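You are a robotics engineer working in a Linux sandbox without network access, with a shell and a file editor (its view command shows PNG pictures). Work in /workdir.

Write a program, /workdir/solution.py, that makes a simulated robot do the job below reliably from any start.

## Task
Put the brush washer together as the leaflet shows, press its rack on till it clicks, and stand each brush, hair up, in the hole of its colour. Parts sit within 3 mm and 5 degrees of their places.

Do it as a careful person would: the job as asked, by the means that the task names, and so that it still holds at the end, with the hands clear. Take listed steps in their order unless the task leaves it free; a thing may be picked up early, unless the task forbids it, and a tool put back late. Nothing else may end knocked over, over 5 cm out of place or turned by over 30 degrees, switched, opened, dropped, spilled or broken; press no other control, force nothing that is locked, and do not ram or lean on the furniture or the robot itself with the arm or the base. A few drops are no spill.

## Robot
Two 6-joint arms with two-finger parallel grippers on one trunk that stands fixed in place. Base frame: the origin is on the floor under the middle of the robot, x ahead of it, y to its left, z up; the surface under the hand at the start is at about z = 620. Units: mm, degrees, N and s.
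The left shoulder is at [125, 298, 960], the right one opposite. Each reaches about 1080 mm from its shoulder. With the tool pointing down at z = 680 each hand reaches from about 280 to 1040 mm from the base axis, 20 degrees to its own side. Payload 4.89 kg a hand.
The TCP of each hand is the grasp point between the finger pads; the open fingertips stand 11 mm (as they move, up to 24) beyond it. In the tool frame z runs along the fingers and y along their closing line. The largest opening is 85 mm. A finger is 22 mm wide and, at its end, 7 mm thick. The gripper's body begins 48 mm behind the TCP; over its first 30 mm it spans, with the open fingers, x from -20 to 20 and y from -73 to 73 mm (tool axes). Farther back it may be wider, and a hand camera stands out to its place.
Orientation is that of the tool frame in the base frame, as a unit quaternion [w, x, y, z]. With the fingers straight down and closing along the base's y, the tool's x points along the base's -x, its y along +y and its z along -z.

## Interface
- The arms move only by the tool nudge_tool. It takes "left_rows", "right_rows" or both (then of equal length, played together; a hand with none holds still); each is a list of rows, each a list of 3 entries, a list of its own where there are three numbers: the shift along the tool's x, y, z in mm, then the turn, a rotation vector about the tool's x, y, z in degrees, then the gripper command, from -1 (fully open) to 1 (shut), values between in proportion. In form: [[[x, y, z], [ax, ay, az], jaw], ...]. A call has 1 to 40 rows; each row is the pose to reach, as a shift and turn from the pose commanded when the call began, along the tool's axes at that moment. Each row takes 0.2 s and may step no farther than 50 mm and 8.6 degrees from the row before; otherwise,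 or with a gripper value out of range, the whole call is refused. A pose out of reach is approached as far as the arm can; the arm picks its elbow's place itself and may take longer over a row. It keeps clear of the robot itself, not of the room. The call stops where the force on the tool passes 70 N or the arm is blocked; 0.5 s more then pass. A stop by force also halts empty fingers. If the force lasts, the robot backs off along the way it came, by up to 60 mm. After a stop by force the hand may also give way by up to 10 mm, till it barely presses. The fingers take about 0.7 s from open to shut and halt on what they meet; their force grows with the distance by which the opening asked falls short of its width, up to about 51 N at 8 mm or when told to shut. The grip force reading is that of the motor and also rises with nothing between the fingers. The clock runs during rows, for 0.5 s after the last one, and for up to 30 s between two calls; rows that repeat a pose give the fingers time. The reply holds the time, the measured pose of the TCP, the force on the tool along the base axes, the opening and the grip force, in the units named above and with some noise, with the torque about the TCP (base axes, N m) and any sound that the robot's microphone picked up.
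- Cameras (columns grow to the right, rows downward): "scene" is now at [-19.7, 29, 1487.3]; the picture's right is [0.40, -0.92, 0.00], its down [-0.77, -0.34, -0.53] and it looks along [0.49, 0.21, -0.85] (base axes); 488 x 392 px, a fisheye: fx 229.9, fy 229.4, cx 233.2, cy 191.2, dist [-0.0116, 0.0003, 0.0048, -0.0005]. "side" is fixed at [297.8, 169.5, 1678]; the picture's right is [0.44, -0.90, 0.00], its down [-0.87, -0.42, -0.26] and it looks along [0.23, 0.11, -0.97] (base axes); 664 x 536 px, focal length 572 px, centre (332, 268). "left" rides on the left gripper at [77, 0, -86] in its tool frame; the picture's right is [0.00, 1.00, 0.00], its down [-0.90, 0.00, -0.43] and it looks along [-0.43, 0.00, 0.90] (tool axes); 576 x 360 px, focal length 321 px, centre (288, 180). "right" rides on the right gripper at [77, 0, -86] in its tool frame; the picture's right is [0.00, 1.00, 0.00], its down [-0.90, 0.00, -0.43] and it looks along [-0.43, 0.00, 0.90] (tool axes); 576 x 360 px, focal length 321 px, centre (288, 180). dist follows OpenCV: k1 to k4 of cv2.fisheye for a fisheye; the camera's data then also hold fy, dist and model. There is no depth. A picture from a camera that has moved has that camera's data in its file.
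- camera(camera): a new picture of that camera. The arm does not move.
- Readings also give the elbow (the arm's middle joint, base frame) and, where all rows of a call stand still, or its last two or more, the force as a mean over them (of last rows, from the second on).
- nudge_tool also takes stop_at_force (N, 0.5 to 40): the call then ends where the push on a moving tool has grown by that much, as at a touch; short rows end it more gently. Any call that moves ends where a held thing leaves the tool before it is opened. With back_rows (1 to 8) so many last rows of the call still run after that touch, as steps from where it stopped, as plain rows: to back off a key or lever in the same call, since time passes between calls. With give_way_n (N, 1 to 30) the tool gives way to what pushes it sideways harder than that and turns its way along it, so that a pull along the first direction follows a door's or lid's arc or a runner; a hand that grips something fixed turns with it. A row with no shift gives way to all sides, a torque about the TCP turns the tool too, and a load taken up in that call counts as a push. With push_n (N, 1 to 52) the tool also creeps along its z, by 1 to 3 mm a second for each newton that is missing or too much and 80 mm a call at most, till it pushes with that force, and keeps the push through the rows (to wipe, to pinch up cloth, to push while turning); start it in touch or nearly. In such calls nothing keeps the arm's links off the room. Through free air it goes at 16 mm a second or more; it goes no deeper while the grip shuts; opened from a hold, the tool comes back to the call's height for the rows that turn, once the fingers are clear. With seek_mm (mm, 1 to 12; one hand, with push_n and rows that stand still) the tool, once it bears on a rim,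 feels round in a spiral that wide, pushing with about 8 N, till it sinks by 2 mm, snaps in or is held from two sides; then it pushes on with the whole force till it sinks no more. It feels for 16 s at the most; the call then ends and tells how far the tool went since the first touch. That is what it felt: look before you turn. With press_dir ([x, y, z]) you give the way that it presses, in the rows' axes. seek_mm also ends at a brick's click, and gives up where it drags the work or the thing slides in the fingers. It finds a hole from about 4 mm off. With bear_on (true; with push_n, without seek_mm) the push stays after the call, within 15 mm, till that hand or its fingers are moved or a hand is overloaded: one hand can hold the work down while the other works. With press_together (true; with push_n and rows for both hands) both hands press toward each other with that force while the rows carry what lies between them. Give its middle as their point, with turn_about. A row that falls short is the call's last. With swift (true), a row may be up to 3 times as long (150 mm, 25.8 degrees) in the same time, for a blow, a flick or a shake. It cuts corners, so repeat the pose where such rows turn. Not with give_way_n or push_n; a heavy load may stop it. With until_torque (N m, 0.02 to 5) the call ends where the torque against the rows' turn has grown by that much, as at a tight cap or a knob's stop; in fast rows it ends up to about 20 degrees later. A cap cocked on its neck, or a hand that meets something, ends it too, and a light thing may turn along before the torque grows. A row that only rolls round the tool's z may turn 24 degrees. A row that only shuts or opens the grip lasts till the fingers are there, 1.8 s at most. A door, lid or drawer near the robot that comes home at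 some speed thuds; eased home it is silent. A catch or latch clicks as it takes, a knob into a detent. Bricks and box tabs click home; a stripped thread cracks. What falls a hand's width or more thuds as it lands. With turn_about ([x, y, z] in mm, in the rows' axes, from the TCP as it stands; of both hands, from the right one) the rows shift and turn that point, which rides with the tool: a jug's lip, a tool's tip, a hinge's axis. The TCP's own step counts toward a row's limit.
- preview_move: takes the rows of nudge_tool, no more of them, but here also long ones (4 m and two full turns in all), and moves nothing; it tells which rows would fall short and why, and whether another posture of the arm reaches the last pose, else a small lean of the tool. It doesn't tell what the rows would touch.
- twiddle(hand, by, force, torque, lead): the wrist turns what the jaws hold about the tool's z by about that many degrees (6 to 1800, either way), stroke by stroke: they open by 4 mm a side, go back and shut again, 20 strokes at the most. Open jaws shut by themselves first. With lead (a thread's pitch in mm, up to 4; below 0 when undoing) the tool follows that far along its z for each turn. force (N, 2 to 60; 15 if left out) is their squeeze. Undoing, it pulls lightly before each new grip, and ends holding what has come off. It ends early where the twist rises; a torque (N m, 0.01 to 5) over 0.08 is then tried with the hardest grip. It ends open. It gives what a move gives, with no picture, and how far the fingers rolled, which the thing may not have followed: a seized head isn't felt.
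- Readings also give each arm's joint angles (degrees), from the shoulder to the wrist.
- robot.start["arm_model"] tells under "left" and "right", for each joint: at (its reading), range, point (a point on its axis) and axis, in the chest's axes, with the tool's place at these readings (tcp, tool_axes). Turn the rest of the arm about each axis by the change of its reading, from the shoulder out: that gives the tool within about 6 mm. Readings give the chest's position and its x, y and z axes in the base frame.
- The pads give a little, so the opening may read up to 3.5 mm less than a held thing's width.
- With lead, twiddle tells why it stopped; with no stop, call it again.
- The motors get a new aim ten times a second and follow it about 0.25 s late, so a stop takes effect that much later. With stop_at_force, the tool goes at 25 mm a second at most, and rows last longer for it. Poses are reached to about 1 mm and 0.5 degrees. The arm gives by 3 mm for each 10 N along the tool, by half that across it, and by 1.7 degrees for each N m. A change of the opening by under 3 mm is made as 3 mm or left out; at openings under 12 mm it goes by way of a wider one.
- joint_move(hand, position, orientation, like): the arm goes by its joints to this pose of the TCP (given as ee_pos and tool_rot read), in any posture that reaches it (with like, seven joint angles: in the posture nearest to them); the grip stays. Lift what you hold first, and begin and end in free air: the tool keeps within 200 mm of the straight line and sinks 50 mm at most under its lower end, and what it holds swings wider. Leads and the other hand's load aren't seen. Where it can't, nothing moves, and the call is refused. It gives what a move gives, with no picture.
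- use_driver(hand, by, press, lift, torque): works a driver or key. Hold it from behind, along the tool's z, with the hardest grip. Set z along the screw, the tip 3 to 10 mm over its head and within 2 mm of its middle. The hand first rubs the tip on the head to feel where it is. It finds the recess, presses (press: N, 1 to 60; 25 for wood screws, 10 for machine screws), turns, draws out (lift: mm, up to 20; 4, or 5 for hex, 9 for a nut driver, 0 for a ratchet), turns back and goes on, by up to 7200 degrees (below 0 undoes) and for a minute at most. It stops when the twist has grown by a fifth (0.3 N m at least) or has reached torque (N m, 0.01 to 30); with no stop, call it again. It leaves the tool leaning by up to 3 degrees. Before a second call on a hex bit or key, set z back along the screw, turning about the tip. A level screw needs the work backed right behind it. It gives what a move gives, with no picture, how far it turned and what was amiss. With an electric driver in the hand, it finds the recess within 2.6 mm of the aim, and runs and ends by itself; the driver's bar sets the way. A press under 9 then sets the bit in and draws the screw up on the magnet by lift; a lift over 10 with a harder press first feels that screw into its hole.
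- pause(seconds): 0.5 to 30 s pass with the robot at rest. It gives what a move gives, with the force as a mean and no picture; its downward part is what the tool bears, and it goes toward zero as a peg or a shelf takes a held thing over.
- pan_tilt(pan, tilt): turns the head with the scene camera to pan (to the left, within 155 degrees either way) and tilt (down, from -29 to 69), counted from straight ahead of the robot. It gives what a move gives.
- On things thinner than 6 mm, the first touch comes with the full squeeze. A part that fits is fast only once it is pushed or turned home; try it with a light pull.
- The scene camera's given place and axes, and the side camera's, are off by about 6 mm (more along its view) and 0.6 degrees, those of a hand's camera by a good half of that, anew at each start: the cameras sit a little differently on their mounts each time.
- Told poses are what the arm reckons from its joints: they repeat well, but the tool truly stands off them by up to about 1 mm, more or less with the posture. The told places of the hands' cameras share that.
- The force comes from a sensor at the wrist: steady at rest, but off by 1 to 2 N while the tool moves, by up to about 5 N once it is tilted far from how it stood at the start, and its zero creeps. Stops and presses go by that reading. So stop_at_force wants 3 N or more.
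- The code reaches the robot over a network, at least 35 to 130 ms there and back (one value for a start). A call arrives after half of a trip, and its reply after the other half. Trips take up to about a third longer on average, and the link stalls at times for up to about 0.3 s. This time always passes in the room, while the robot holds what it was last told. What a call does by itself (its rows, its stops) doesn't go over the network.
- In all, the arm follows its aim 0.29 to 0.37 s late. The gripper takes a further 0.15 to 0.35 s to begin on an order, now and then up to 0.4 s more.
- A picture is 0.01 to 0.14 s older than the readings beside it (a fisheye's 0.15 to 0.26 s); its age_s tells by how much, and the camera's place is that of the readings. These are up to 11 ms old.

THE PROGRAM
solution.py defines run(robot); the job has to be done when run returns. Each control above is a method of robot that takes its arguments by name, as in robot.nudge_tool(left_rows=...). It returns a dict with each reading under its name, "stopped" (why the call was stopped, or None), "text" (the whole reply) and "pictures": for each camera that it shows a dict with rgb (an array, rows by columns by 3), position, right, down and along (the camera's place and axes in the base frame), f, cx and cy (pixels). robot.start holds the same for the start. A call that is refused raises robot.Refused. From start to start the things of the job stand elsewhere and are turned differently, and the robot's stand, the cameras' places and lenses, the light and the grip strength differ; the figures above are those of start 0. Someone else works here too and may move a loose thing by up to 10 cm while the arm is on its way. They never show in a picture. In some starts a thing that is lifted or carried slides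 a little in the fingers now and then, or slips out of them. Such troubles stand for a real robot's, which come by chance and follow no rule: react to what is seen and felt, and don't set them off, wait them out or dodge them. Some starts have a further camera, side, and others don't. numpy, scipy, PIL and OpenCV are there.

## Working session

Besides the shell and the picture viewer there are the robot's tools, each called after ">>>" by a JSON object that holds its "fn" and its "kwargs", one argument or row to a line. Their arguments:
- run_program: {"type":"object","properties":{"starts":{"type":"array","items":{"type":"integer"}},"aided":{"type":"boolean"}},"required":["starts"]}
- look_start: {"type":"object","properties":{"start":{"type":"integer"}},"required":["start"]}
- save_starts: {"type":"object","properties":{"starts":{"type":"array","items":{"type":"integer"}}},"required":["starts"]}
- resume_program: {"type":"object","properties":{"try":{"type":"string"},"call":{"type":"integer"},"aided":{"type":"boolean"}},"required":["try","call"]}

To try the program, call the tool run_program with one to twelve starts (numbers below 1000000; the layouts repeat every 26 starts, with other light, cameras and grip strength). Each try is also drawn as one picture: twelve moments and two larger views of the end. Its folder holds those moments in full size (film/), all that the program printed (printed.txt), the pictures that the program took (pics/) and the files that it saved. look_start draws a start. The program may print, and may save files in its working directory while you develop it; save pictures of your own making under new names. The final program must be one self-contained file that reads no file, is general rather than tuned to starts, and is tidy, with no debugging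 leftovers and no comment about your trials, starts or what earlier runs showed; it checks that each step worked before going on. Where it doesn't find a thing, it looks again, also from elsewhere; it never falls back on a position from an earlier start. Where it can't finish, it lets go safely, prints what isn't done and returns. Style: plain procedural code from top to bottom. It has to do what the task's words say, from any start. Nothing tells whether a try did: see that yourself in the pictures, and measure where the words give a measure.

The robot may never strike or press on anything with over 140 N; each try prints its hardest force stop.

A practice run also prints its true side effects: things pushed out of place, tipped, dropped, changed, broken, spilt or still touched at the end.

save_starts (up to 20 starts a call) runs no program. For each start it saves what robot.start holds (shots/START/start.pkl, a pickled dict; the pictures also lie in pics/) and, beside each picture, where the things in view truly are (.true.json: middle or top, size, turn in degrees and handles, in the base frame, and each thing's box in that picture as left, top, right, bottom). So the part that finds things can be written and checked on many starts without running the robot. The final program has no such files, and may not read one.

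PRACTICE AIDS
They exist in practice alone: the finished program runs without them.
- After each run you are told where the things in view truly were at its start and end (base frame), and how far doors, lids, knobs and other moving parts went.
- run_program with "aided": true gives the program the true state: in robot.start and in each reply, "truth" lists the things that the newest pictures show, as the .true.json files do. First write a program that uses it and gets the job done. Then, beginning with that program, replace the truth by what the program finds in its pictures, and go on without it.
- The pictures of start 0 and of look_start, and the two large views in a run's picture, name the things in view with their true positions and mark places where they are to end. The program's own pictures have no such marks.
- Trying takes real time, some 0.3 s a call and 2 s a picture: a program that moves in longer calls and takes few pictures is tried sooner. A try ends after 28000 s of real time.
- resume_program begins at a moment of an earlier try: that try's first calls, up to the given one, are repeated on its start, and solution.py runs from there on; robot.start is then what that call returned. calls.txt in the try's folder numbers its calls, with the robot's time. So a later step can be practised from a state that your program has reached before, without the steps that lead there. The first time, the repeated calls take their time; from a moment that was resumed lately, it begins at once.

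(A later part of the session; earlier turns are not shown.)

```bash
cd /workdir; ls; ls dev; cat dev/build.sh; wc -l dev/p*.py
```

```text
__pycache__
dev
old
pics
runs
shots
solution.py
start0
a.py
a_.py
build.sh
c1.py
e1.py
ed.py
g1.py
g2.pkl
g2.py
g3.py
g4.py
geo.py
geo_base.py
lg.sh
m180.py
mont.py
off.py
ortho.py
p0_dev.py
p1_base.py
p2_arm.py
p3_see.py
p4_look.py
p5_job.py
summ.py
t_board.py
t_drop.py
t_kin.py
t_plan.py
t_push.py
t_search.py
t_search2.py
t_table.py
why.py
x1.py
x2.py
x3.py
x4.py
x_pass.py
x_prev.py
xlib.py
#!/bin/bash
# usage: build.sh dev|final [job file] [out]
cd /workdir/dev
job=${2:-p5_job.py}; out=${3:-/workdir/solution.py}
if [ "$1" = final ]; then
  cat p1_base.py p2_arm.py p3_see.py p4_look.py $job | sed -E 's/^from p[0-9]_[a-z]+ import \*$/\n/' | grep -v '#DEV' > $out
else
  cat p1_base.py p0_dev.py p2_arm.py p3_see.py p4_look.py $job | sed -E 's/^from p[0-9]_[a-z]+ import \*$/\n/' > $out
fi
python3 -m py_compile $out && wc -l $out
   45 dev/p0_dev.py
  232 dev/p1_base.py
  382 dev/p2_arm.py
  404 dev/p3_see.py
  230 dev/p4_look.py
  687 dev/p5_job.py
 1980 total
```

```bash
cd /workdir/dev; cat p1_base.py p0_dev.py
```

```text
"""Assembles the brush washer and stands the brushes in its rack.

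Poses are 4 x 4 matrices in mm. The frames of the board and of the basin have their origin on the board under the
basin's middle, x toward the rack's socket, y to the left and z up. A part's frame has its origin in the middle of its
underside, x along its length, y through its thickness and z up as it is to stand.
"""
import heapq
import itertools
import re
from functools import lru_cache
from types import SimpleNamespace

import cv2
import numpy as np
from numpy.linalg import inv
from scipy.spatial.transform import Rotation

HANDS = ('left', 'right')
state = SimpleNamespace()


class Trouble(Exception):
    """A step did not work."""


# ---------------------------------------------------------------- poses

def pose(d):
    """A pose from six numbers: a shift and a rotation vector in degrees."""
    T = np.eye(4)
    T[:3, :3] = cv2.Rodrigues(np.radians(np.asarray(d[3:], float)))[0]
    T[:3, 3] = d[:3]
    return T


def twist(T):
    """The six numbers of a pose."""
    return np.r_[T[:3, 3], np.degrees(Rotation.from_matrix(T[:3, :3]).as_rotvec())]


def shift(x=0, y=0, z=0):
    T = np.eye(4)
    T[:3, 3] = x, y, z
    return T


def turn(x=0, y=0, z=0):
    return pose((0, 0, 0, x, y, z))


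def apply(T, points):
    return np.asarray(points, float) @ T[:3, :3].T + T[:3, 3]


def apart(A, B):
    """The distance and the angle between two poses."""
    d = twist(inv(A) @ B)
    return np.linalg.norm(d[:3]), np.linalg.norm(d[3:])


def unit(v):
    return v / np.maximum(np.linalg.norm(v, axis=-1, keepdims=True), 1e-9)


def level(T):
    """The upright pose with the same place and heading."""
    return shift(*T[:3, 3]) @ turn(z=np.degrees(np.arctan2(T[1, 0], T[0, 0])))


def unrolled(T):
    """The pose rolled about its z so that its y is level."""
    return T @ turn(z=np.degrees(np.arctan2(-T[2, 1], -T[2, 0])))


def other(hand):
    return HANDS[1 - HANDS.index(hand)]


# ---------------------------------------------------------------- shapes

def box(x0, x1, y0, y1, z0, z1):
    return np.sort(np.array([[x0, y0, z0], [x1, y1, z1]], float), axis=0)


def lattice(boxes, count=2):
    """Points spread evenly through each box: its corners, unless more are asked for."""
    shares = np.array(list(itertools.product(np.linspace(0, 1, count), repeat=3)))
    return boxes[:, :1] + shares * (boxes[:, 1:] - boxes[:, :1])


def basin_boxes():
    back, front, rim, floor, wall = 45.3, -104.5, 70, 5.2, 3.55
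    middle = (back + front) / 2
    boxes = [box(front, back, -105, 105, 0, floor), box(back, 105.6, -80, 80, 0, 6.8),
             box(back, 65.9, -80, 80, 6.8, 13.8), box(101.5, 105.6, -80, 80, 6.8, 13.8)]
    for s in (-1, 1):
        boxes += [box(front + wall, back - wall, s * 105, s * (105 - wall), floor, rim),
                  box(65.9, 101.5, s * 76, s * 80, 6.8, 13.8),
                  box(middle + s * 2.6, middle + s * 6.4, wall - 105, wall - 100, floor, rim)]
    for x, s in ((front, 1), (back, -1)):
        inner = x + s * wall
        boxes += [box(x, inner, -105, 40.2, floor, rim), box(x, inner, 49.8, 105, floor, rim),
                  box(x, inner, 40.2, 49.8, floor, 59)]
        boxes += [box(inner, inner + s * 5, t * 2.6, t * 6.4, floor, rim) for t in (-1, 1)]
    return boxes


def long_divider_boxes():
    boxes = [box(-70.3, 70.3, -1.9, 1.9, 0, 64.8)]
    for s in (-1, 1):
        boxes += [box(s * 20.2, s * 49.8, -1.9, 1.9, 64.8, 81), box(s * 2.6, s * 6.3, -1.9, -6.9, 0, 64.8)]
    return boxes


def comb_boxes():
    boxes = [box(-82.9, 82.9, -3.85, 3.85, 0, 16), box(-30, 30, -3.85, 3.85, 16, 30)]
    for s in (-1, 1):
        boxes += [box(s * 37.7, s * 49.9, -3.85, 3.85, 16, 30), box(s * 54.1, s * 82.9, -3.85, 3.85, 16, 30)]
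        boxes += [box(s * 76.2, s * 82.9, t * 3.85, t * 7.8, 0, 7.4) for t in (-1, 1)]
    return boxes


def board_boxes():
    """The board, the table under it, the rails of the brushes and the blocks that hold parts upright."""
    boxes = [box(-165, 165, -440, 440, -9, 0), box(-210, 510, -500, 500, -629, -9)]
    boxes += [box(x - 3, x + 3, -342, -196, 0, 21) for x in (-79, 3)]
    for x, span in ((80, 50), (-5, 30), (-108, 55)):
        boxes += [box(x - 12, x + 12, y - 8, y + 8, 0, 15) for y in (240 - span, 240 + span)]
    return boxes


RINGS = {'red': -52.0, 'yellow': 0.0, 'green': 52.0}
BRUSHES = {colour + ' brush': x for colour, x in RINGS.items()}
RACK_TOP, HOLE_FLOOR = 62, 8
HANDLE = np.array([[0, 2.9], [49, 4.2], [99, 5.3], [141, 5.3]])   # place along it, radius
SHAPES = {name: np.array(boxes) for name, boxes in {
    'basin': basin_boxes(),
    'long divider': long_divider_boxes(),
    'short divider': [box(-48.6, 48.6, -1.9, 1.9, 0, 64.8), box(-14.8, 14.8, -1.9, 1.9, 64.8, 81)],
    'scrub plate': [box(-69.7, 69.7, -45.8, 45.8, 0, 3.9), box(-13.9, 13.9, 23.6, 29.2, 3.9, 82)],
    'comb': comb_boxes(),
    'rack': [box(-75, 75, -16.85, 16.85, 0, RACK_TOP)],
    **{name: [box(-4, 4, -4, 4, 0, 40), box(-5.4, 5.4, -5.4, 5.4, 40, 143), box(-4, 4, -4, 4, 143, 195)]
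       for name in BRUSHES},
}.items()}
COLOURS = {'basin': 'grey', 'long divider': 'blue', 'short divider': 'blue', 'scrub plate': 'teal', 'comb': 'grey',
           'rack': 'grey', **{name: name.split()[0] for name in BRUSHES}}
SEATS = {'long divider': shift(-29.6, 0, 5), 'short divider': shift(-29.6, -51.6, 5) @ turn(z=90),
         'scrub plate': shift(-29.6, 53.9, 5), 'comb': shift(-29.6, 45, 59), 'rack': shift(83.7, 0, 6.8) @ turn(z=-90)}
UPRIGHT, ON_END, FLAT = [np.eye(4)], [turn(y=90), turn(y=-90)], [turn(x=90), turn(x=-90)]
RESTS = {'basin': UPRIGHT, 'long divider': UPRIGHT + FLAT, 'short divider': UPRIGHT + FLAT[:1],
         'scrub plate': UPRIGHT + [turn(x=-102), turn(x=132)], 'comb': UPRIGHT + [turn(x=100)] + ON_END[:1],
         'rack': UPRIGHT + FLAT[:1] + ON_END[:1], **dict.fromkeys(BRUSHES, ON_END[:1])}   # how a part can rest
STEPS = list(SEATS) + list(BRUSHES)
REVERSIBLE = ('short divider', 'comb')

BOARD = np.array(board_boxes())
TABLE = BOARD[1]
TABLE_TOP, BOARD_THICKNESS, RAIL_HEIGHT = 620, 9, 15
ROOM = np.array([box(520, 700, -1500, 1100, -629, 2000), box(-1500, 700, 890, 1100, -629, 2000),
                 box(-1500, -400, -1500, -780, -629, 230)])   # two walls and a workbench
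LAMP, LAMP_PLACE = np.array([box(-175, 175, -7, 97, -122, 122)]), shift(-476, 376, 870) @ turn(z=-8) @ turn(x=4)
TRUNK = np.array([box(-120, 170, -555, 555, -230, -160), box(-125, -35, -45, 45, -160, 450),
                  box(-140, 40, -90, 90, 450, 640)])
LEAFLET_WIDTH, LEAFLET_DEPTH, LEAFLET_HEIGHT = 420, 193, 265


def middle(name):
    return (SHAPES[name].min((0, 1)) + SHAPES[name].max((0, 1))) / 2


def centre(name, T):
    return apply(T, middle(name))


def circle(place, radius, count=10):
    """A level circle as short straight pieces."""
    a = np.linspace(0, 2 * np.pi, count + 1)
    rim = place + radius / np.cos(np.pi / count) ** 0.8 * np.c_[np.cos(a), np.sin(a), 0 * a]
    return np.stack([rim[:-1], rim[1:]], 1)


@lru_cache(None)
def creases(name):
    """The edges of a part, as short pieces given by their two ends."""
    boxes, found, axes = SHAPES[name], {}, np.eye(3)
    quadrants = 0.02 * np.array(list(itertools.product((-1, 1), repeat=2)))
    longest = 16 if name == 'basin' else 10
    for b, a in itertools.product(boxes, range(3)):
        u, v = (a + 1) % 3, (a + 2) % 3
        cuts = np.unique(np.clip(boxes[:, :, a], b[0, a], b[1, a]))
        for cu, cv in itertools.product(b[:, u], b[:, v]):
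            foot = cu * axes[u] + cv * axes[v]
            stretches = foot + np.outer((cuts[1:] + cuts[:-1]) / 2, axes[a])
            probes = (stretches[:, None] + quadrants @ axes[[u, v]])[:, :, None]
            filled = ((probes > boxes[:, 0]) & (probes < boxes[:, 1])).all(-1).any(-1).sum(-1)
            for is_edge, run in itertools.groupby(range(len(stretches)), lambda i: filled[i] % 2):
                run = list(run)
                low, high = cuts[run[0]], cuts[run[-1] + 1]
                ends = foot + np.outer(np.linspace(low, high, int(np.ceil((high - low) / longest)) + 1), axes[a])
                if is_edge:
                    found.update({tuple(np.round(p + q, 2)): (p, q) for p, q in zip(ends, ends[1:])})
    pieces = np.array(list(found.values()))
    if name == 'rack':
        pieces = np.concatenate([pieces] + [circle([x, 0, RACK_TOP + 0.05], 12.25) for x in RINGS.values()])
    return pieces


def edges(name, eye):
    """The edges that a part shows to a point in its frame. A brush shows its handle, whose butt counts three times."""
    if name not in BRUSHES:
        return creases(name)
    z = np.linspace(0, HANDLE[-1, 0], 15)
    axis, radius, near = np.outer(z, [0, 0, 1]), np.interp(z, *HANDLE.T)[:, None], unit(eye * [1, 1, 0])
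    sides = np.stack([axis + s * radius * np.cross(near, [0, 0, 1]) for s in (-1, 1)], 1)
    butt, neck = sides[0] + 0.6 * radius[0] * near * np.sign(eye[2]), sides[-1] + 0.9 * radius[-1] * near
    return np.concatenate([np.stack([sides[:-1], sides[1:]], 2).reshape(-1, 2, 3), [butt, butt, butt, neck]])


@lru_cache(None)
def lumps(name):
    """The convex pieces of a part that have its colour, as points."""
    if name not in BRUSHES:
        return lattice(SHAPES[name])
    rims = [circle([0, 0, z], radius)[:, 0] for z, radius in HANDLE]
    return np.array([np.r_[a, b] for a, b in zip(rims, rims[1:])])


def resting(name, attitude):
    """The pose of a part that is turned like this and rests with its middle over the origin."""
    T = attitude @ shift(*-middle(name))
    return shift(z=-apply(T, lattice(SHAPES[name]))[..., 2].min()) @ T
import time as _time
DEV = {'n': 0, 't0': _time.time(), 'pics': True, 'dir': '.'}
def log(*a):
    import numpy as np
    def f(x):
        if isinstance(x, np.ndarray): return np.array2string(np.round(x, 2), max_line_width=200, suppress_small=True)
        if isinstance(x, float): return '%.2f' % x
        return str(x)
    with open(DEV['dir'] + '/log.txt', 'a') as o:
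        o.write('%6.1f c%d ' % (state.reading.get('clock', 0), DEV.get('calls', 0)) + ' '.join(map(f, a)) + '\n')
def remarks():
    keys = ('clock', 'left_', 'right_', 'chest', 'head', 'left joints allow', 'right joints allow')
    return ' | '.join(l for l in state.reading['text'].split('\n') if l.strip() and not l.startswith(keys))
def overlay(name, T, view, s=1.5):
    im = cv2.resize((255 * (np.clip(view.rgb[:, :, ::-1], 0, 255) / 255.) ** .7).astype(np.uint8), None, fx=s, fy=s, interpolation=cv2.INTER_CUBIC)
    C = eye(view)
    pieces = apply(T, edges(name, apply(inv(T), C[:3, 3])))
    ok = in_sight(pieces.mean(1), C[:3, 3], screens(name), view.arms) & (apply(inv(C), pieces)[..., 2].min(1) > 20)
    if name not in BRUSHES: ok &= in_sight(pieces.mean(1), C[:3, 3], [(T, SHAPES[name])], slack=0)
    for p, q in project(view, pieces[ok]):
        p, q = p * .75 + q * .25, p * .25 + q * .75
        cv2.line(im, tuple((((p + .5) * s - .5) * 16).astype(int).tolist()), tuple((((q + .5) * s - .5) * 16).astype(int).tolist()), (255, 0, 255), 1, cv2.LINE_AA, 4)
    return cv2.rotate(im, cv2.ROTATE_180)
def show(name, T, views, share, weight, x):
    DEV['n'] += 1
    log('  fit', DEV['n'], name, len(views), 'share', float(share), 'w', round(weight), 'x', x[:6], 'at', twist(T), *(['mount', x[6:12]] if abs(x[6]) > .01 else []))
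    if DEV['pics']:
        cv2.imwrite(DEV['dir'] + '/f%03d.jpg' % DEV['n'], np.concatenate([overlay(name, T, v) for v in views[-2:]], 1), [1, 85])
class counted:
    def __init__(self, robot): self.r = robot
    def __getattr__(self, k):
        v = getattr(self.r, k)
        if k in ('start', 'Refused'): return v
        def call(**kw):
            DEV['calls'] = DEV.get('calls', 0) + 1
            out = v(**kw)
            if k == 'camera' and DEV['pics']:
                import pickle
                pic = out['pictures'][kw['camera']]
                keep = {a: b for a, b in vars(state).items() if a != 'robot'}
                keep['reading'] = {a: b for a, b in state.reading.items() if a != 'pictures'}
                pickle.dump((kw['camera'], pic, keep), open('c%03d.pkl' % DEV['calls'], 'wb'))
                log('snap', kw['camera'], 'cpu', _time.process_time())
            return out
        return call
```

```bash
cd /workdir/dev; cat p2_arm.py
```

```text
from p1_base import *
# ---------------------------------------------------------------- the arms as a model

UPPER_ARM, FOREARM, SIDEWAYS, WRIST, HAND_LENGTH = 425, 392, 134, 100, 242
JOINT_RANGE = np.array([[-165, -90, 12, -60, 25, -170], [165, 107, 158, 266, 155, 170]])
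PARKING = np.array([[-25, -15, 120, 105, 90, -25], [-25, 48, 60, 108, 90, -25], [-88, 10, 110, 120, 90, -88],
                    [0, -32, 140, 108, 90, 0], [-160, -58, 18, -40, 90, -160]], float)
MIRRORS = {'right': np.eye(4), 'left': np.diag([1.0, -1, 1, 1])}
DOWN = turn(y=180)
OPEN = 85
SWAY = np.array([0.5, 0.5, 0.6, 1, 0.6, 1.5])   # how freely each joint is turned in the search for a way
SAG = 20   # room that is left under a load, in case it slides in the fingers


def rod(a, b, radius):
    """A row of overlapping balls, each as x, y, z, radius."""
    count = int(np.ceil(np.linalg.norm(np.subtract(a, b)) / radius)) + 1
    return np.c_[np.linspace(a, b, count), np.full(count, radius)]


def carry(T, balls):
    return np.c_[apply(T, balls[:, :3]), balls[:, 3]]


LINKS = [np.r_[rod((0, 0, -130), (0, 0, 20), 72), rod((0, 40, 0), (0, 158, 0), 66)],
         np.r_[rod((0, 138, 70), (0, 138, 400), 58), rod((0, 30, 425), (0, 150, 425), 66)],
         np.r_[rod((0, 7, 40), (0, 7, 330), 46), rod((0, -10, 392), (0, 30, 392), 68),
               [(x, -22, z, 32) for x in (-21, 21) for z in (-21, 21)]],
         rod((-15, 134, 0), (60, 134, 0), 50),
         rod((0, 0, 20), (0, 0, -70), 48)]
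CAMERA = np.array([82, 0, -97, 36])   # in the tool's frame
FOOT = np.array([[0, 0, -160, 110]])   # the robot keeps a forearm this far from the foot of its arm


def fingertip(opening):
    """How far the fingertips stand beyond the TCP."""
    return np.sqrt(57.5 ** 2 - (opening / 2 - 5.5) ** 2) - 33


@lru_cache(None)
def hand_balls(opening):
    """The gripper and its camera, in the tool's frame."""
    h, tip = opening / 2, fingertip(opening)
    knuckle = (h + 25.7, tip - 51)
    finger = [rod((x, h + 3.75, tip - 3.75), (x, h + 3.75, tip - 34), 3.75)[::2] for x in (-7.3, 0, 7.3)]
    finger += [[[x, h + y, tip - 0.5, 0.5] for x in (-10, 10) for y in (0.5, 6.5)],
               rod((0, h + 7, tip - 15), (0, h + 12, tip - 40), 7)]
    finger += [rod((x, h + 7.7, tip - 44), (x, 13, -77), 8) for x in (-12, 12)]
    finger += [rod((0, h + 12, tip - 46), (0, *knuckle), 11),
               rod((0, *knuckle), (0, 55 + opening / 12, -63 - opening / 3.5), 13)]
    finger = np.concatenate(finger)
    body = [rod((0, -25, -69), (0, 25, -69), 22), rod((0, 0, -112), (0, 0, -140), 44),
            [CAMERA, [50, 0, -125, 22]]]
    return np.concatenate([finger, finger * [1, -1, 1, 1], *body])


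@lru_cache(None)
def part_balls(name):
    """Balls over the surface of a part."""
    points = [np.array(list(itertools.product(*[np.linspace(lo, hi, int((hi - lo) / 12) + 2) for lo, hi in b.T])))
              for b in SHAPES[name]]
    points = np.concatenate(points)
    points = points[np.unique(np.round(points / 10), axis=0, return_index=True)[1]]
    return np.c_[points, np.full(len(points), 2.0)]


def chain(hand, q):
    """The frames of the arm's links, and the tool's pose. The left arm is the mirror image of the right one."""
    frames = [state.shoulders[hand] @ MIRRORS[hand] @ turn(z=q[0])]
    for step in (turn(y=q[1]), shift(z=UPPER_ARM) @ turn(y=q[2]), shift(z=FOREARM) @ turn(y=-q[3]),
                 shift(WRIST, SIDEWAYS, 0) @ turn(x=90 - q[4])):
        frames.append(frames[-1] @ step)
    return frames, frames[-1] @ shift(z=-HAND_LENGTH) @ turn(z=-q[5]) @ DOWN @ MIRRORS[hand]


def reaches_backward(q):
    """Whether an arm has its wrist behind its shoulder."""
    return UPPER_ARM * np.sin(np.radians(q[1])) + FOREARM * np.sin(np.radians(q[1] + q[2])) < 0


def solve(hand, T):
    """The joint angles for a tool pose in the arm's present posture, or None."""
    T = MIRRORS[hand] @ inv(state.shoulders[hand]) @ T @ MIRRORS[hand]
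    along = T[:3, 2]
    wrist = T[:3, 3] - HAND_LENGTH * along
    radius = np.hypot(wrist[0], wrist[1])
    if radius < SIDEWAYS + 25:
        return None
    aside = np.arcsin(SIDEWAYS / radius)
    swing = np.arctan2(wrist[1], wrist[0]) - (np.pi - aside if state.backward[hand] else aside)
    out, side = np.array([np.cos(swing), np.sin(swing), 0]), np.array([-np.sin(swing), np.cos(swing), 0])
    pitch = np.arctan2(-along @ out, -along[2])
    link = np.cos(pitch) * out - [0, 0, np.sin(pitch)]
    reach = wrist - WRIST * link
    r, z = reach @ out, reach[2]
    bend = (r * r + z * z - UPPER_ARM ** 2 - FOREARM ** 2) / (2 * UPPER_ARM * FOREARM)
    if abs(bend) >= 1:
        return None
    elbow = np.arccos(bend)
    lift = np.arctan2(r, z) - np.arctan2(FOREARM * np.sin(elbow), UPPER_ARM + FOREARM * bend)
    q = np.degrees([swing, lift, elbow, lift + elbow - pitch, np.arccos(np.clip(along @ side, -1, 1)),
                    np.arctan2(link @ T[:3, 1], -link @ T[:3, 0])])
    low, high = state.ranges[hand]
    q = (q - low) % 360 + low
    return q if (q <= high).all() else None


def arm_balls(hand, q, opening, load=None):
    """Balls over each link, over the hand, and over its load (a part's name and its pose in the tool's frame)."""
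    frames, T = chain(hand, q)
    groups = [carry(F, link) for F, link in zip(frames, LINKS)] + [carry(T, hand_balls(round(opening)))]
    return groups + [carry(shift(z=-sag) @ T @ load[1], part_balls(load[0])) for sag in (0, SAG) if load]


def arm_now(hand, loaded=True):
    return np.concatenate(arm_balls(hand, joints(hand), width(hand), state.held[hand] if loaded else None))


# ---------------------------------------------------------------- keeping clear

def leaflet_solids():
    """The leaflet stands like a tent. Until it has been seen, a wider one stands in for it."""
    known = state.leaflet is not None
    T = state.leaflet if known else state.board @ shift(275, 0, -BOARD_THICKNESS)
    half = LEAFLET_WIDTH / 2 + (8 if known else 130)
    lean = np.degrees(np.arctan2(LEAFLET_DEPTH / 2, LEAFLET_HEIGHT))
    slope = np.hypot(LEAFLET_DEPTH / 2, LEAFLET_HEIGHT)
    return [(T @ shift(x=-LEAFLET_DEPTH / 2) @ turn(y=lean), np.array([box(-5, 40, -half, half, 0, slope + 5)])),
            (T, np.array([box(-20, LEAFLET_DEPTH / 2, -half, half, 0, LEAFLET_HEIGHT - 40)]))]


def surroundings(without=(), more=None):
    """All that the arm has to keep clear of, as boxes. Parts that are being looked for may stand anywhere."""
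    places = {name: T for name, T in {**state.places, **(more or {})}.items() if name not in without}
    solids = [(state.board, BOARD), (state.board, ROOM), (state.board @ LAMP_PLACE, LAMP), (state.chest, TRUNK)]
    solids += leaflet_solids() + [(T, SHAPES[name]) for name, T in places.items()]
    if state.searching:
        solids.append((state.board, np.array([box(-210, 250, -500, 500, 0, 90)])))
    frames = np.array([inv(T @ shift(*b.mean(0))) for T, boxes in solids for b in boxes])
    halves = np.concatenate([(boxes[:, 1] - boxes[:, 0]) / 2 for _, boxes in solids])
    return frames[:, :3].reshape(-1, 4).T, halves


def inset(point, top):
    """How far a point lies inside the edges of the board or of the table, seen from above."""
    place = apply(inv(state.board), point)[:2]
    return min(*place - top[0, :2], *top[1, :2] - place)


def gap_to_things(balls, world):
    frames, halves = world
    outside = np.abs((balls[:, :3] @ frames[:3] + frames[3]).reshape(len(balls), -1, 3)) - halves
    beyond = np.maximum(outside, 0)
    distance = np.sqrt(np.einsum('ijk,ijk->ij', beyond, beyond).min(1))
    inside = distance == 0
    distance[inside] = outside[inside].max(2).min(1)
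    return (distance - balls[:, 3]).min()


def gap_between(a, b):
    squares = (a[:, :3] ** 2).sum(1)[:, None] + (b[:, :3] ** 2).sum(1) - 2 * a[:, :3] @ b[:, :3].T
    return (np.sqrt(np.maximum(squares, 0)) - a[:, 3:] - b[:, 3]).min()


def clearance(hand, q, opening, load, world, neighbour):
    """The least gap from the arm to the things, to itself and to the balls of the other arm."""
    if q is None:
        return -np.inf
    base, upper, fore, *outer = arm_balls(hand, q, opening, load)
    tip = np.concatenate(outer)
    moving = np.concatenate([upper[2:], fore, tip])
    return min(gap_to_things(moving, world), gap_between(moving, neighbour),
               gap_between(fore, carry(state.shoulders[hand], FOOT)), gap_between(tip, np.r_[base, upper[:-2]]) - 16,
               gap_between(np.concatenate(outer[2:]), fore) + 20)


def joint_line(hand, a, b, step):
    """Joint angles along the straight line from a to b, close enough for the tool to move by about a step."""
    probes = [chain(hand, q)[1] for q in np.linspace(a, b, 7)]
    longest = max(max(d / step, angle / (step / 6)) for d, angle in map(apart, probes, probes[1:]))
    return np.linspace(a, b, int(np.ceil(max(6 * longest, np.abs(b - a).max() / 8))) + 2)[1:]


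def ways(hand, a, b):
    """Lists of corners that a way from a to b may take: straight, over the top, swung inward."""
    yield [a, b]
    A, B = chain(hand, a)[1], chain(hand, b)[1]
    for rise, back in ((50, 0), (110, 0), (0, 70), (180, 0), (100, 70), (260, 0)):
        above = [solve(hand, shift(z=max(min(A[2, 3], B[2, 3]) + rise - T[2, 3], rise / 3)) @ T @ shift(z=-back))
                 for T in (A, B)]
        if any(q is not None for q in above):
            yield [a, *(q for q in above if q is not None), b]
    for swing in (15, 25, 40):
        yield [a, np.r_[swing, a[1:]], np.r_[swing, b[1:]], b]


def grown_way(hand, a, b, is_open):
    """Grows a tree of open steps from either end until the two meet. Gives the corners of that way, or None."""
    def nearest(tree, q):
        return tree[np.argmin(np.linalg.norm((np.array([branch[-1] for branch in tree]) - q) / SWAY, axis=1))]

    def straightened(way):
        k = next((k for k in range(len(way) - 1, 1, -1) if is_open([way[0], way[k]])), 1)
        return way[:1] + straightened(way[k:]) if way[1:] else way

    trees = [[a]], [[b]]
    for n, spread in enumerate(np.linspace(5, 60, 1200)):
        aim = a + state.random.uniform(0, 1) * (b - a) + state.random.normal(0, spread, 6) * SWAY
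        branch = nearest(trees[n % 2], aim)
        q = np.clip(branch[-1] + unit((aim - branch[-1]) / SWAY) * SWAY * state.random.uniform(4, 30), *state.ranges[hand])
        if is_open([branch[-1], q]):
            trees[n % 2].append(branch + [q])
            first, second = (nearest(tree, q) for tree in trees)
            if is_open([first[-1], second[-1]]):
                return straightened(first + second[::-1])
    return None


def find_way(hand, goal):
    """A clear way to these joint angles, as its corners, or None. It may be tight only near its ends.

    If it can, it keeps a load low and well over the table.
    """
    start, load = joints(hand), state.held[hand]
    scene = (width(hand), load, surroundings(), arm_now(other(hand)))
    ends = [(chain(hand, q)[1], clearance(hand, q, *scene) - 2) for q in (start, goal)]

    def risk(T):
        place = centre(load[0], T @ load[1])
        return np.array([max(-inset(place, TABLE), -150), max(place[2] - TABLE_TOP, 150) / 3])

    def is_clear(q):
        T = chain(hand, q)[1]
        if load and (risk(T) > np.maximum(*(risk(end) for end, _ in ends)) + leeway).any():
            return False
        need = min([22] + [gap + 0.1 * np.linalg.norm(T[:3, 3] - end[:3, 3]) for end, gap in ends])
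        same = q if np.abs(q - start).max() < 10 else solve(hand, T)
        return same is not None and np.abs(same - q).max() < 1 and clearance(hand, q, *scene) >= need

    def is_open(way):
        return all(map(is_clear, way[1:])) and all(map(is_clear, state.random.permutation(
            np.concatenate([joint_line(hand, a, b, 20) for a, b in zip(way, way[1:])]))))

    for leeway in (25, 70, np.inf) if load else [np.inf]:
        way = next(filter(is_open, ways(hand, start, goal)), None) or grown_way(hand, start, goal, is_open)
        if way:
            log('way', hand, len(way), leeway) if load else None #DEV
            return way
    return None


def choose_home(hand):
    """Finds where an arm can wait. One that cannot get its elbow forward past the lamp keeps it back."""
    if joints(hand)[1] < -10 and not find_way(hand, PARKING[1]):
        state.ranges[hand][1, 1] = 0
    world, far = surroundings(), np.array([[0, 0, -1e4, 0]])
    for q in PARKING:
        away = apart(chain(hand, q)[1], state.board)[0]
        if away > 450 and clearance(hand, q, OPEN, None, world, far) > 30 and find_way(hand, q):
            state.homes[hand], state.parked[hand] = q, np.concatenate(arm_balls(hand, q, OPEN))
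            return


# ---------------------------------------------------------------- moving

def tool(hand):
    w, x, y, z = state.reading[hand + '_tool_rot']
    T = shift(*state.reading[hand + '_ee_pos'])
    T[:3, :3] = Rotation.from_quat([x, y, z, w]).as_matrix()
    return T


def joints(hand):
    return np.delete(np.array(state.reading[hand + '_joint angles'], float), 2)


def width(hand):
    return float(np.clip(state.reading[hand + '_width'], 0, OPEN))


def force(hand):
    return np.array(state.reading[hand + '_wrist_force'], float)


def note(reading):
    """Takes in a new reading, and notices a click or the loss of a part."""
    state.reading = reading
    state.clicked |= bool(re.search('heard:.*(click|snap)', reading['text']))
    for hand, load in state.held.items():
        if load and (width(hand) < 0.4 * state.spans[hand] or 'left the tool' in (reading['stopped'] or '')):
            state.held[hand], state.aim[hand] = None, tool(hand)
            state.last_seen[load[0]] = centre(load[0], tool(hand) @ load[1])
            raise Trouble(f'the {load[0]} slipped out of the fingers')


def rest(seconds=0.5):
    note(state.robot.pause(seconds=seconds))


def nudge(hand, poses, **options):
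    """One call that takes the tool through these poses. Gives why it stopped early, or None."""
    jaw = 1 - 2 * state.opening[hand] / OPEN
    steps = [twist(inv(state.aim[hand]) @ T).tolist() for T in poses]
    reading = state.robot.nudge_tool(**{hand + '_rows': [[d[:3], d[3:], jaw] for d in steps]}, **options)
    state.reading = reading; log('nudge', hand, len(poses), options, 'off', *np.round(apart(poses[-1], tool(hand)), 1), force(hand), width(hand), joints(hand).round(), remarks()) #DEV
    note(reading)
    distance, angle = apart(poses[-1], tool(hand))
    unloaded = np.linalg.norm(force(hand)) < 5
    lost = reading['stopped'] or 'push_n' in options or unloaded and (distance > 1.8 or angle > 0.8)
    state.aim[hand] = tool(hand) if lost else poses[-1] @ pose(0.3 * twist(inv(poses[-1]) @ tool(hand)))
    return reading['stopped']


def follow(hand, poses, **options):
    """Takes the tool through any number of poses. Gives why it stopped early, or None."""
    while poses:
        count = len(list(itertools.takewhile(lambda T: apart(state.aim[hand], T)[1] < 110, poses[:40])))
        stopped = nudge(hand, poses[:count], **options)
        poses = poses[count:]
        if stopped or poses and apart(state.aim[hand], poses[0])[1] > 8:
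            return stopped or 'it fell short'
    return None


def line(A, B, step):
    d = twist(inv(A) @ B)
    count = int(np.ceil(max(np.linalg.norm(d[:3]) / step, np.linalg.norm(d[3:]) / 5, 1)))
    return [A @ pose(d * k / count) for k in range(1, count + 1)]


def move(hand, T, step=12, **options):
    """Moves the tool in a straight line. Gives why it stopped early, or None."""
    return follow(hand, line(state.aim[hand], T, step), **options)


def set_fingers(hand, opening):
    if opening != state.opening[hand]:
        state.opening[hand] = opening
        nudge(hand, [state.aim[hand]] * 3)


def travel(hand, T):
    """Takes the tool to a pose by a clear way. False if there is none, or if the arm fell short."""
    goal = solve(hand, T)
    way = None if goal is None else find_way(hand, goal)
    if way is None:
        log('no way', hand, goal) #DEV
        return False
    poses = line(state.aim[hand], chain(hand, way[0])[1], 30)
    for a, b in zip(way, way[1:]):
        for q in joint_line(hand, a, b, 26 if state.held[hand] else 36):
            U = chain(hand, q)[1]
            poses += line(poses[-1], U, 14 if U[2, 3] < state.board[2, 3] + 130 else 45)
        poses.append(poses[-1])
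    stopped = follow(hand, poses)
    if stopped:
        raise Trouble(f'the {hand} arm was stopped on its way: {stopped}')
    distance, angle = apart(tool(hand), T)
    return distance < 6 and angle < 3


def rise(hand):
    """Draws a hand that is low up and away: a loaded one straight up, an empty one back along its fingers first."""
    load = state.held[hand]
    lowest = arm_balls(hand, joints(hand), width(hand), load)[-1][:, 2].min()
    height = state.board[2, 3] + (70 if load else 130) - lowest
    if height > 0:
        back = state.aim[hand] @ shift(z=0 if load else -25)
        poses = line(state.aim[hand], back, 5) + line(back, shift(z=height) @ back, 5)
        scene = (width(hand), None, surroundings(), arm_now(other(hand)))
        least = min(clearance(hand, joints(hand), *scene), 5) - 2
        poses = list(itertools.takewhile(lambda T: clearance(hand, solve(hand, T), *scene) > least, poses))
        follow(hand, poses, stop_at_force=25)


def is_home(hand):
    return np.abs(joints(hand) - state.homes[hand]).max() < 5


def go_home(hand):
    if not is_home(hand) and not travel(hand, chain(hand, state.homes[hand])[1]):
        raise Trouble(f'the {hand} arm found no way back')
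```

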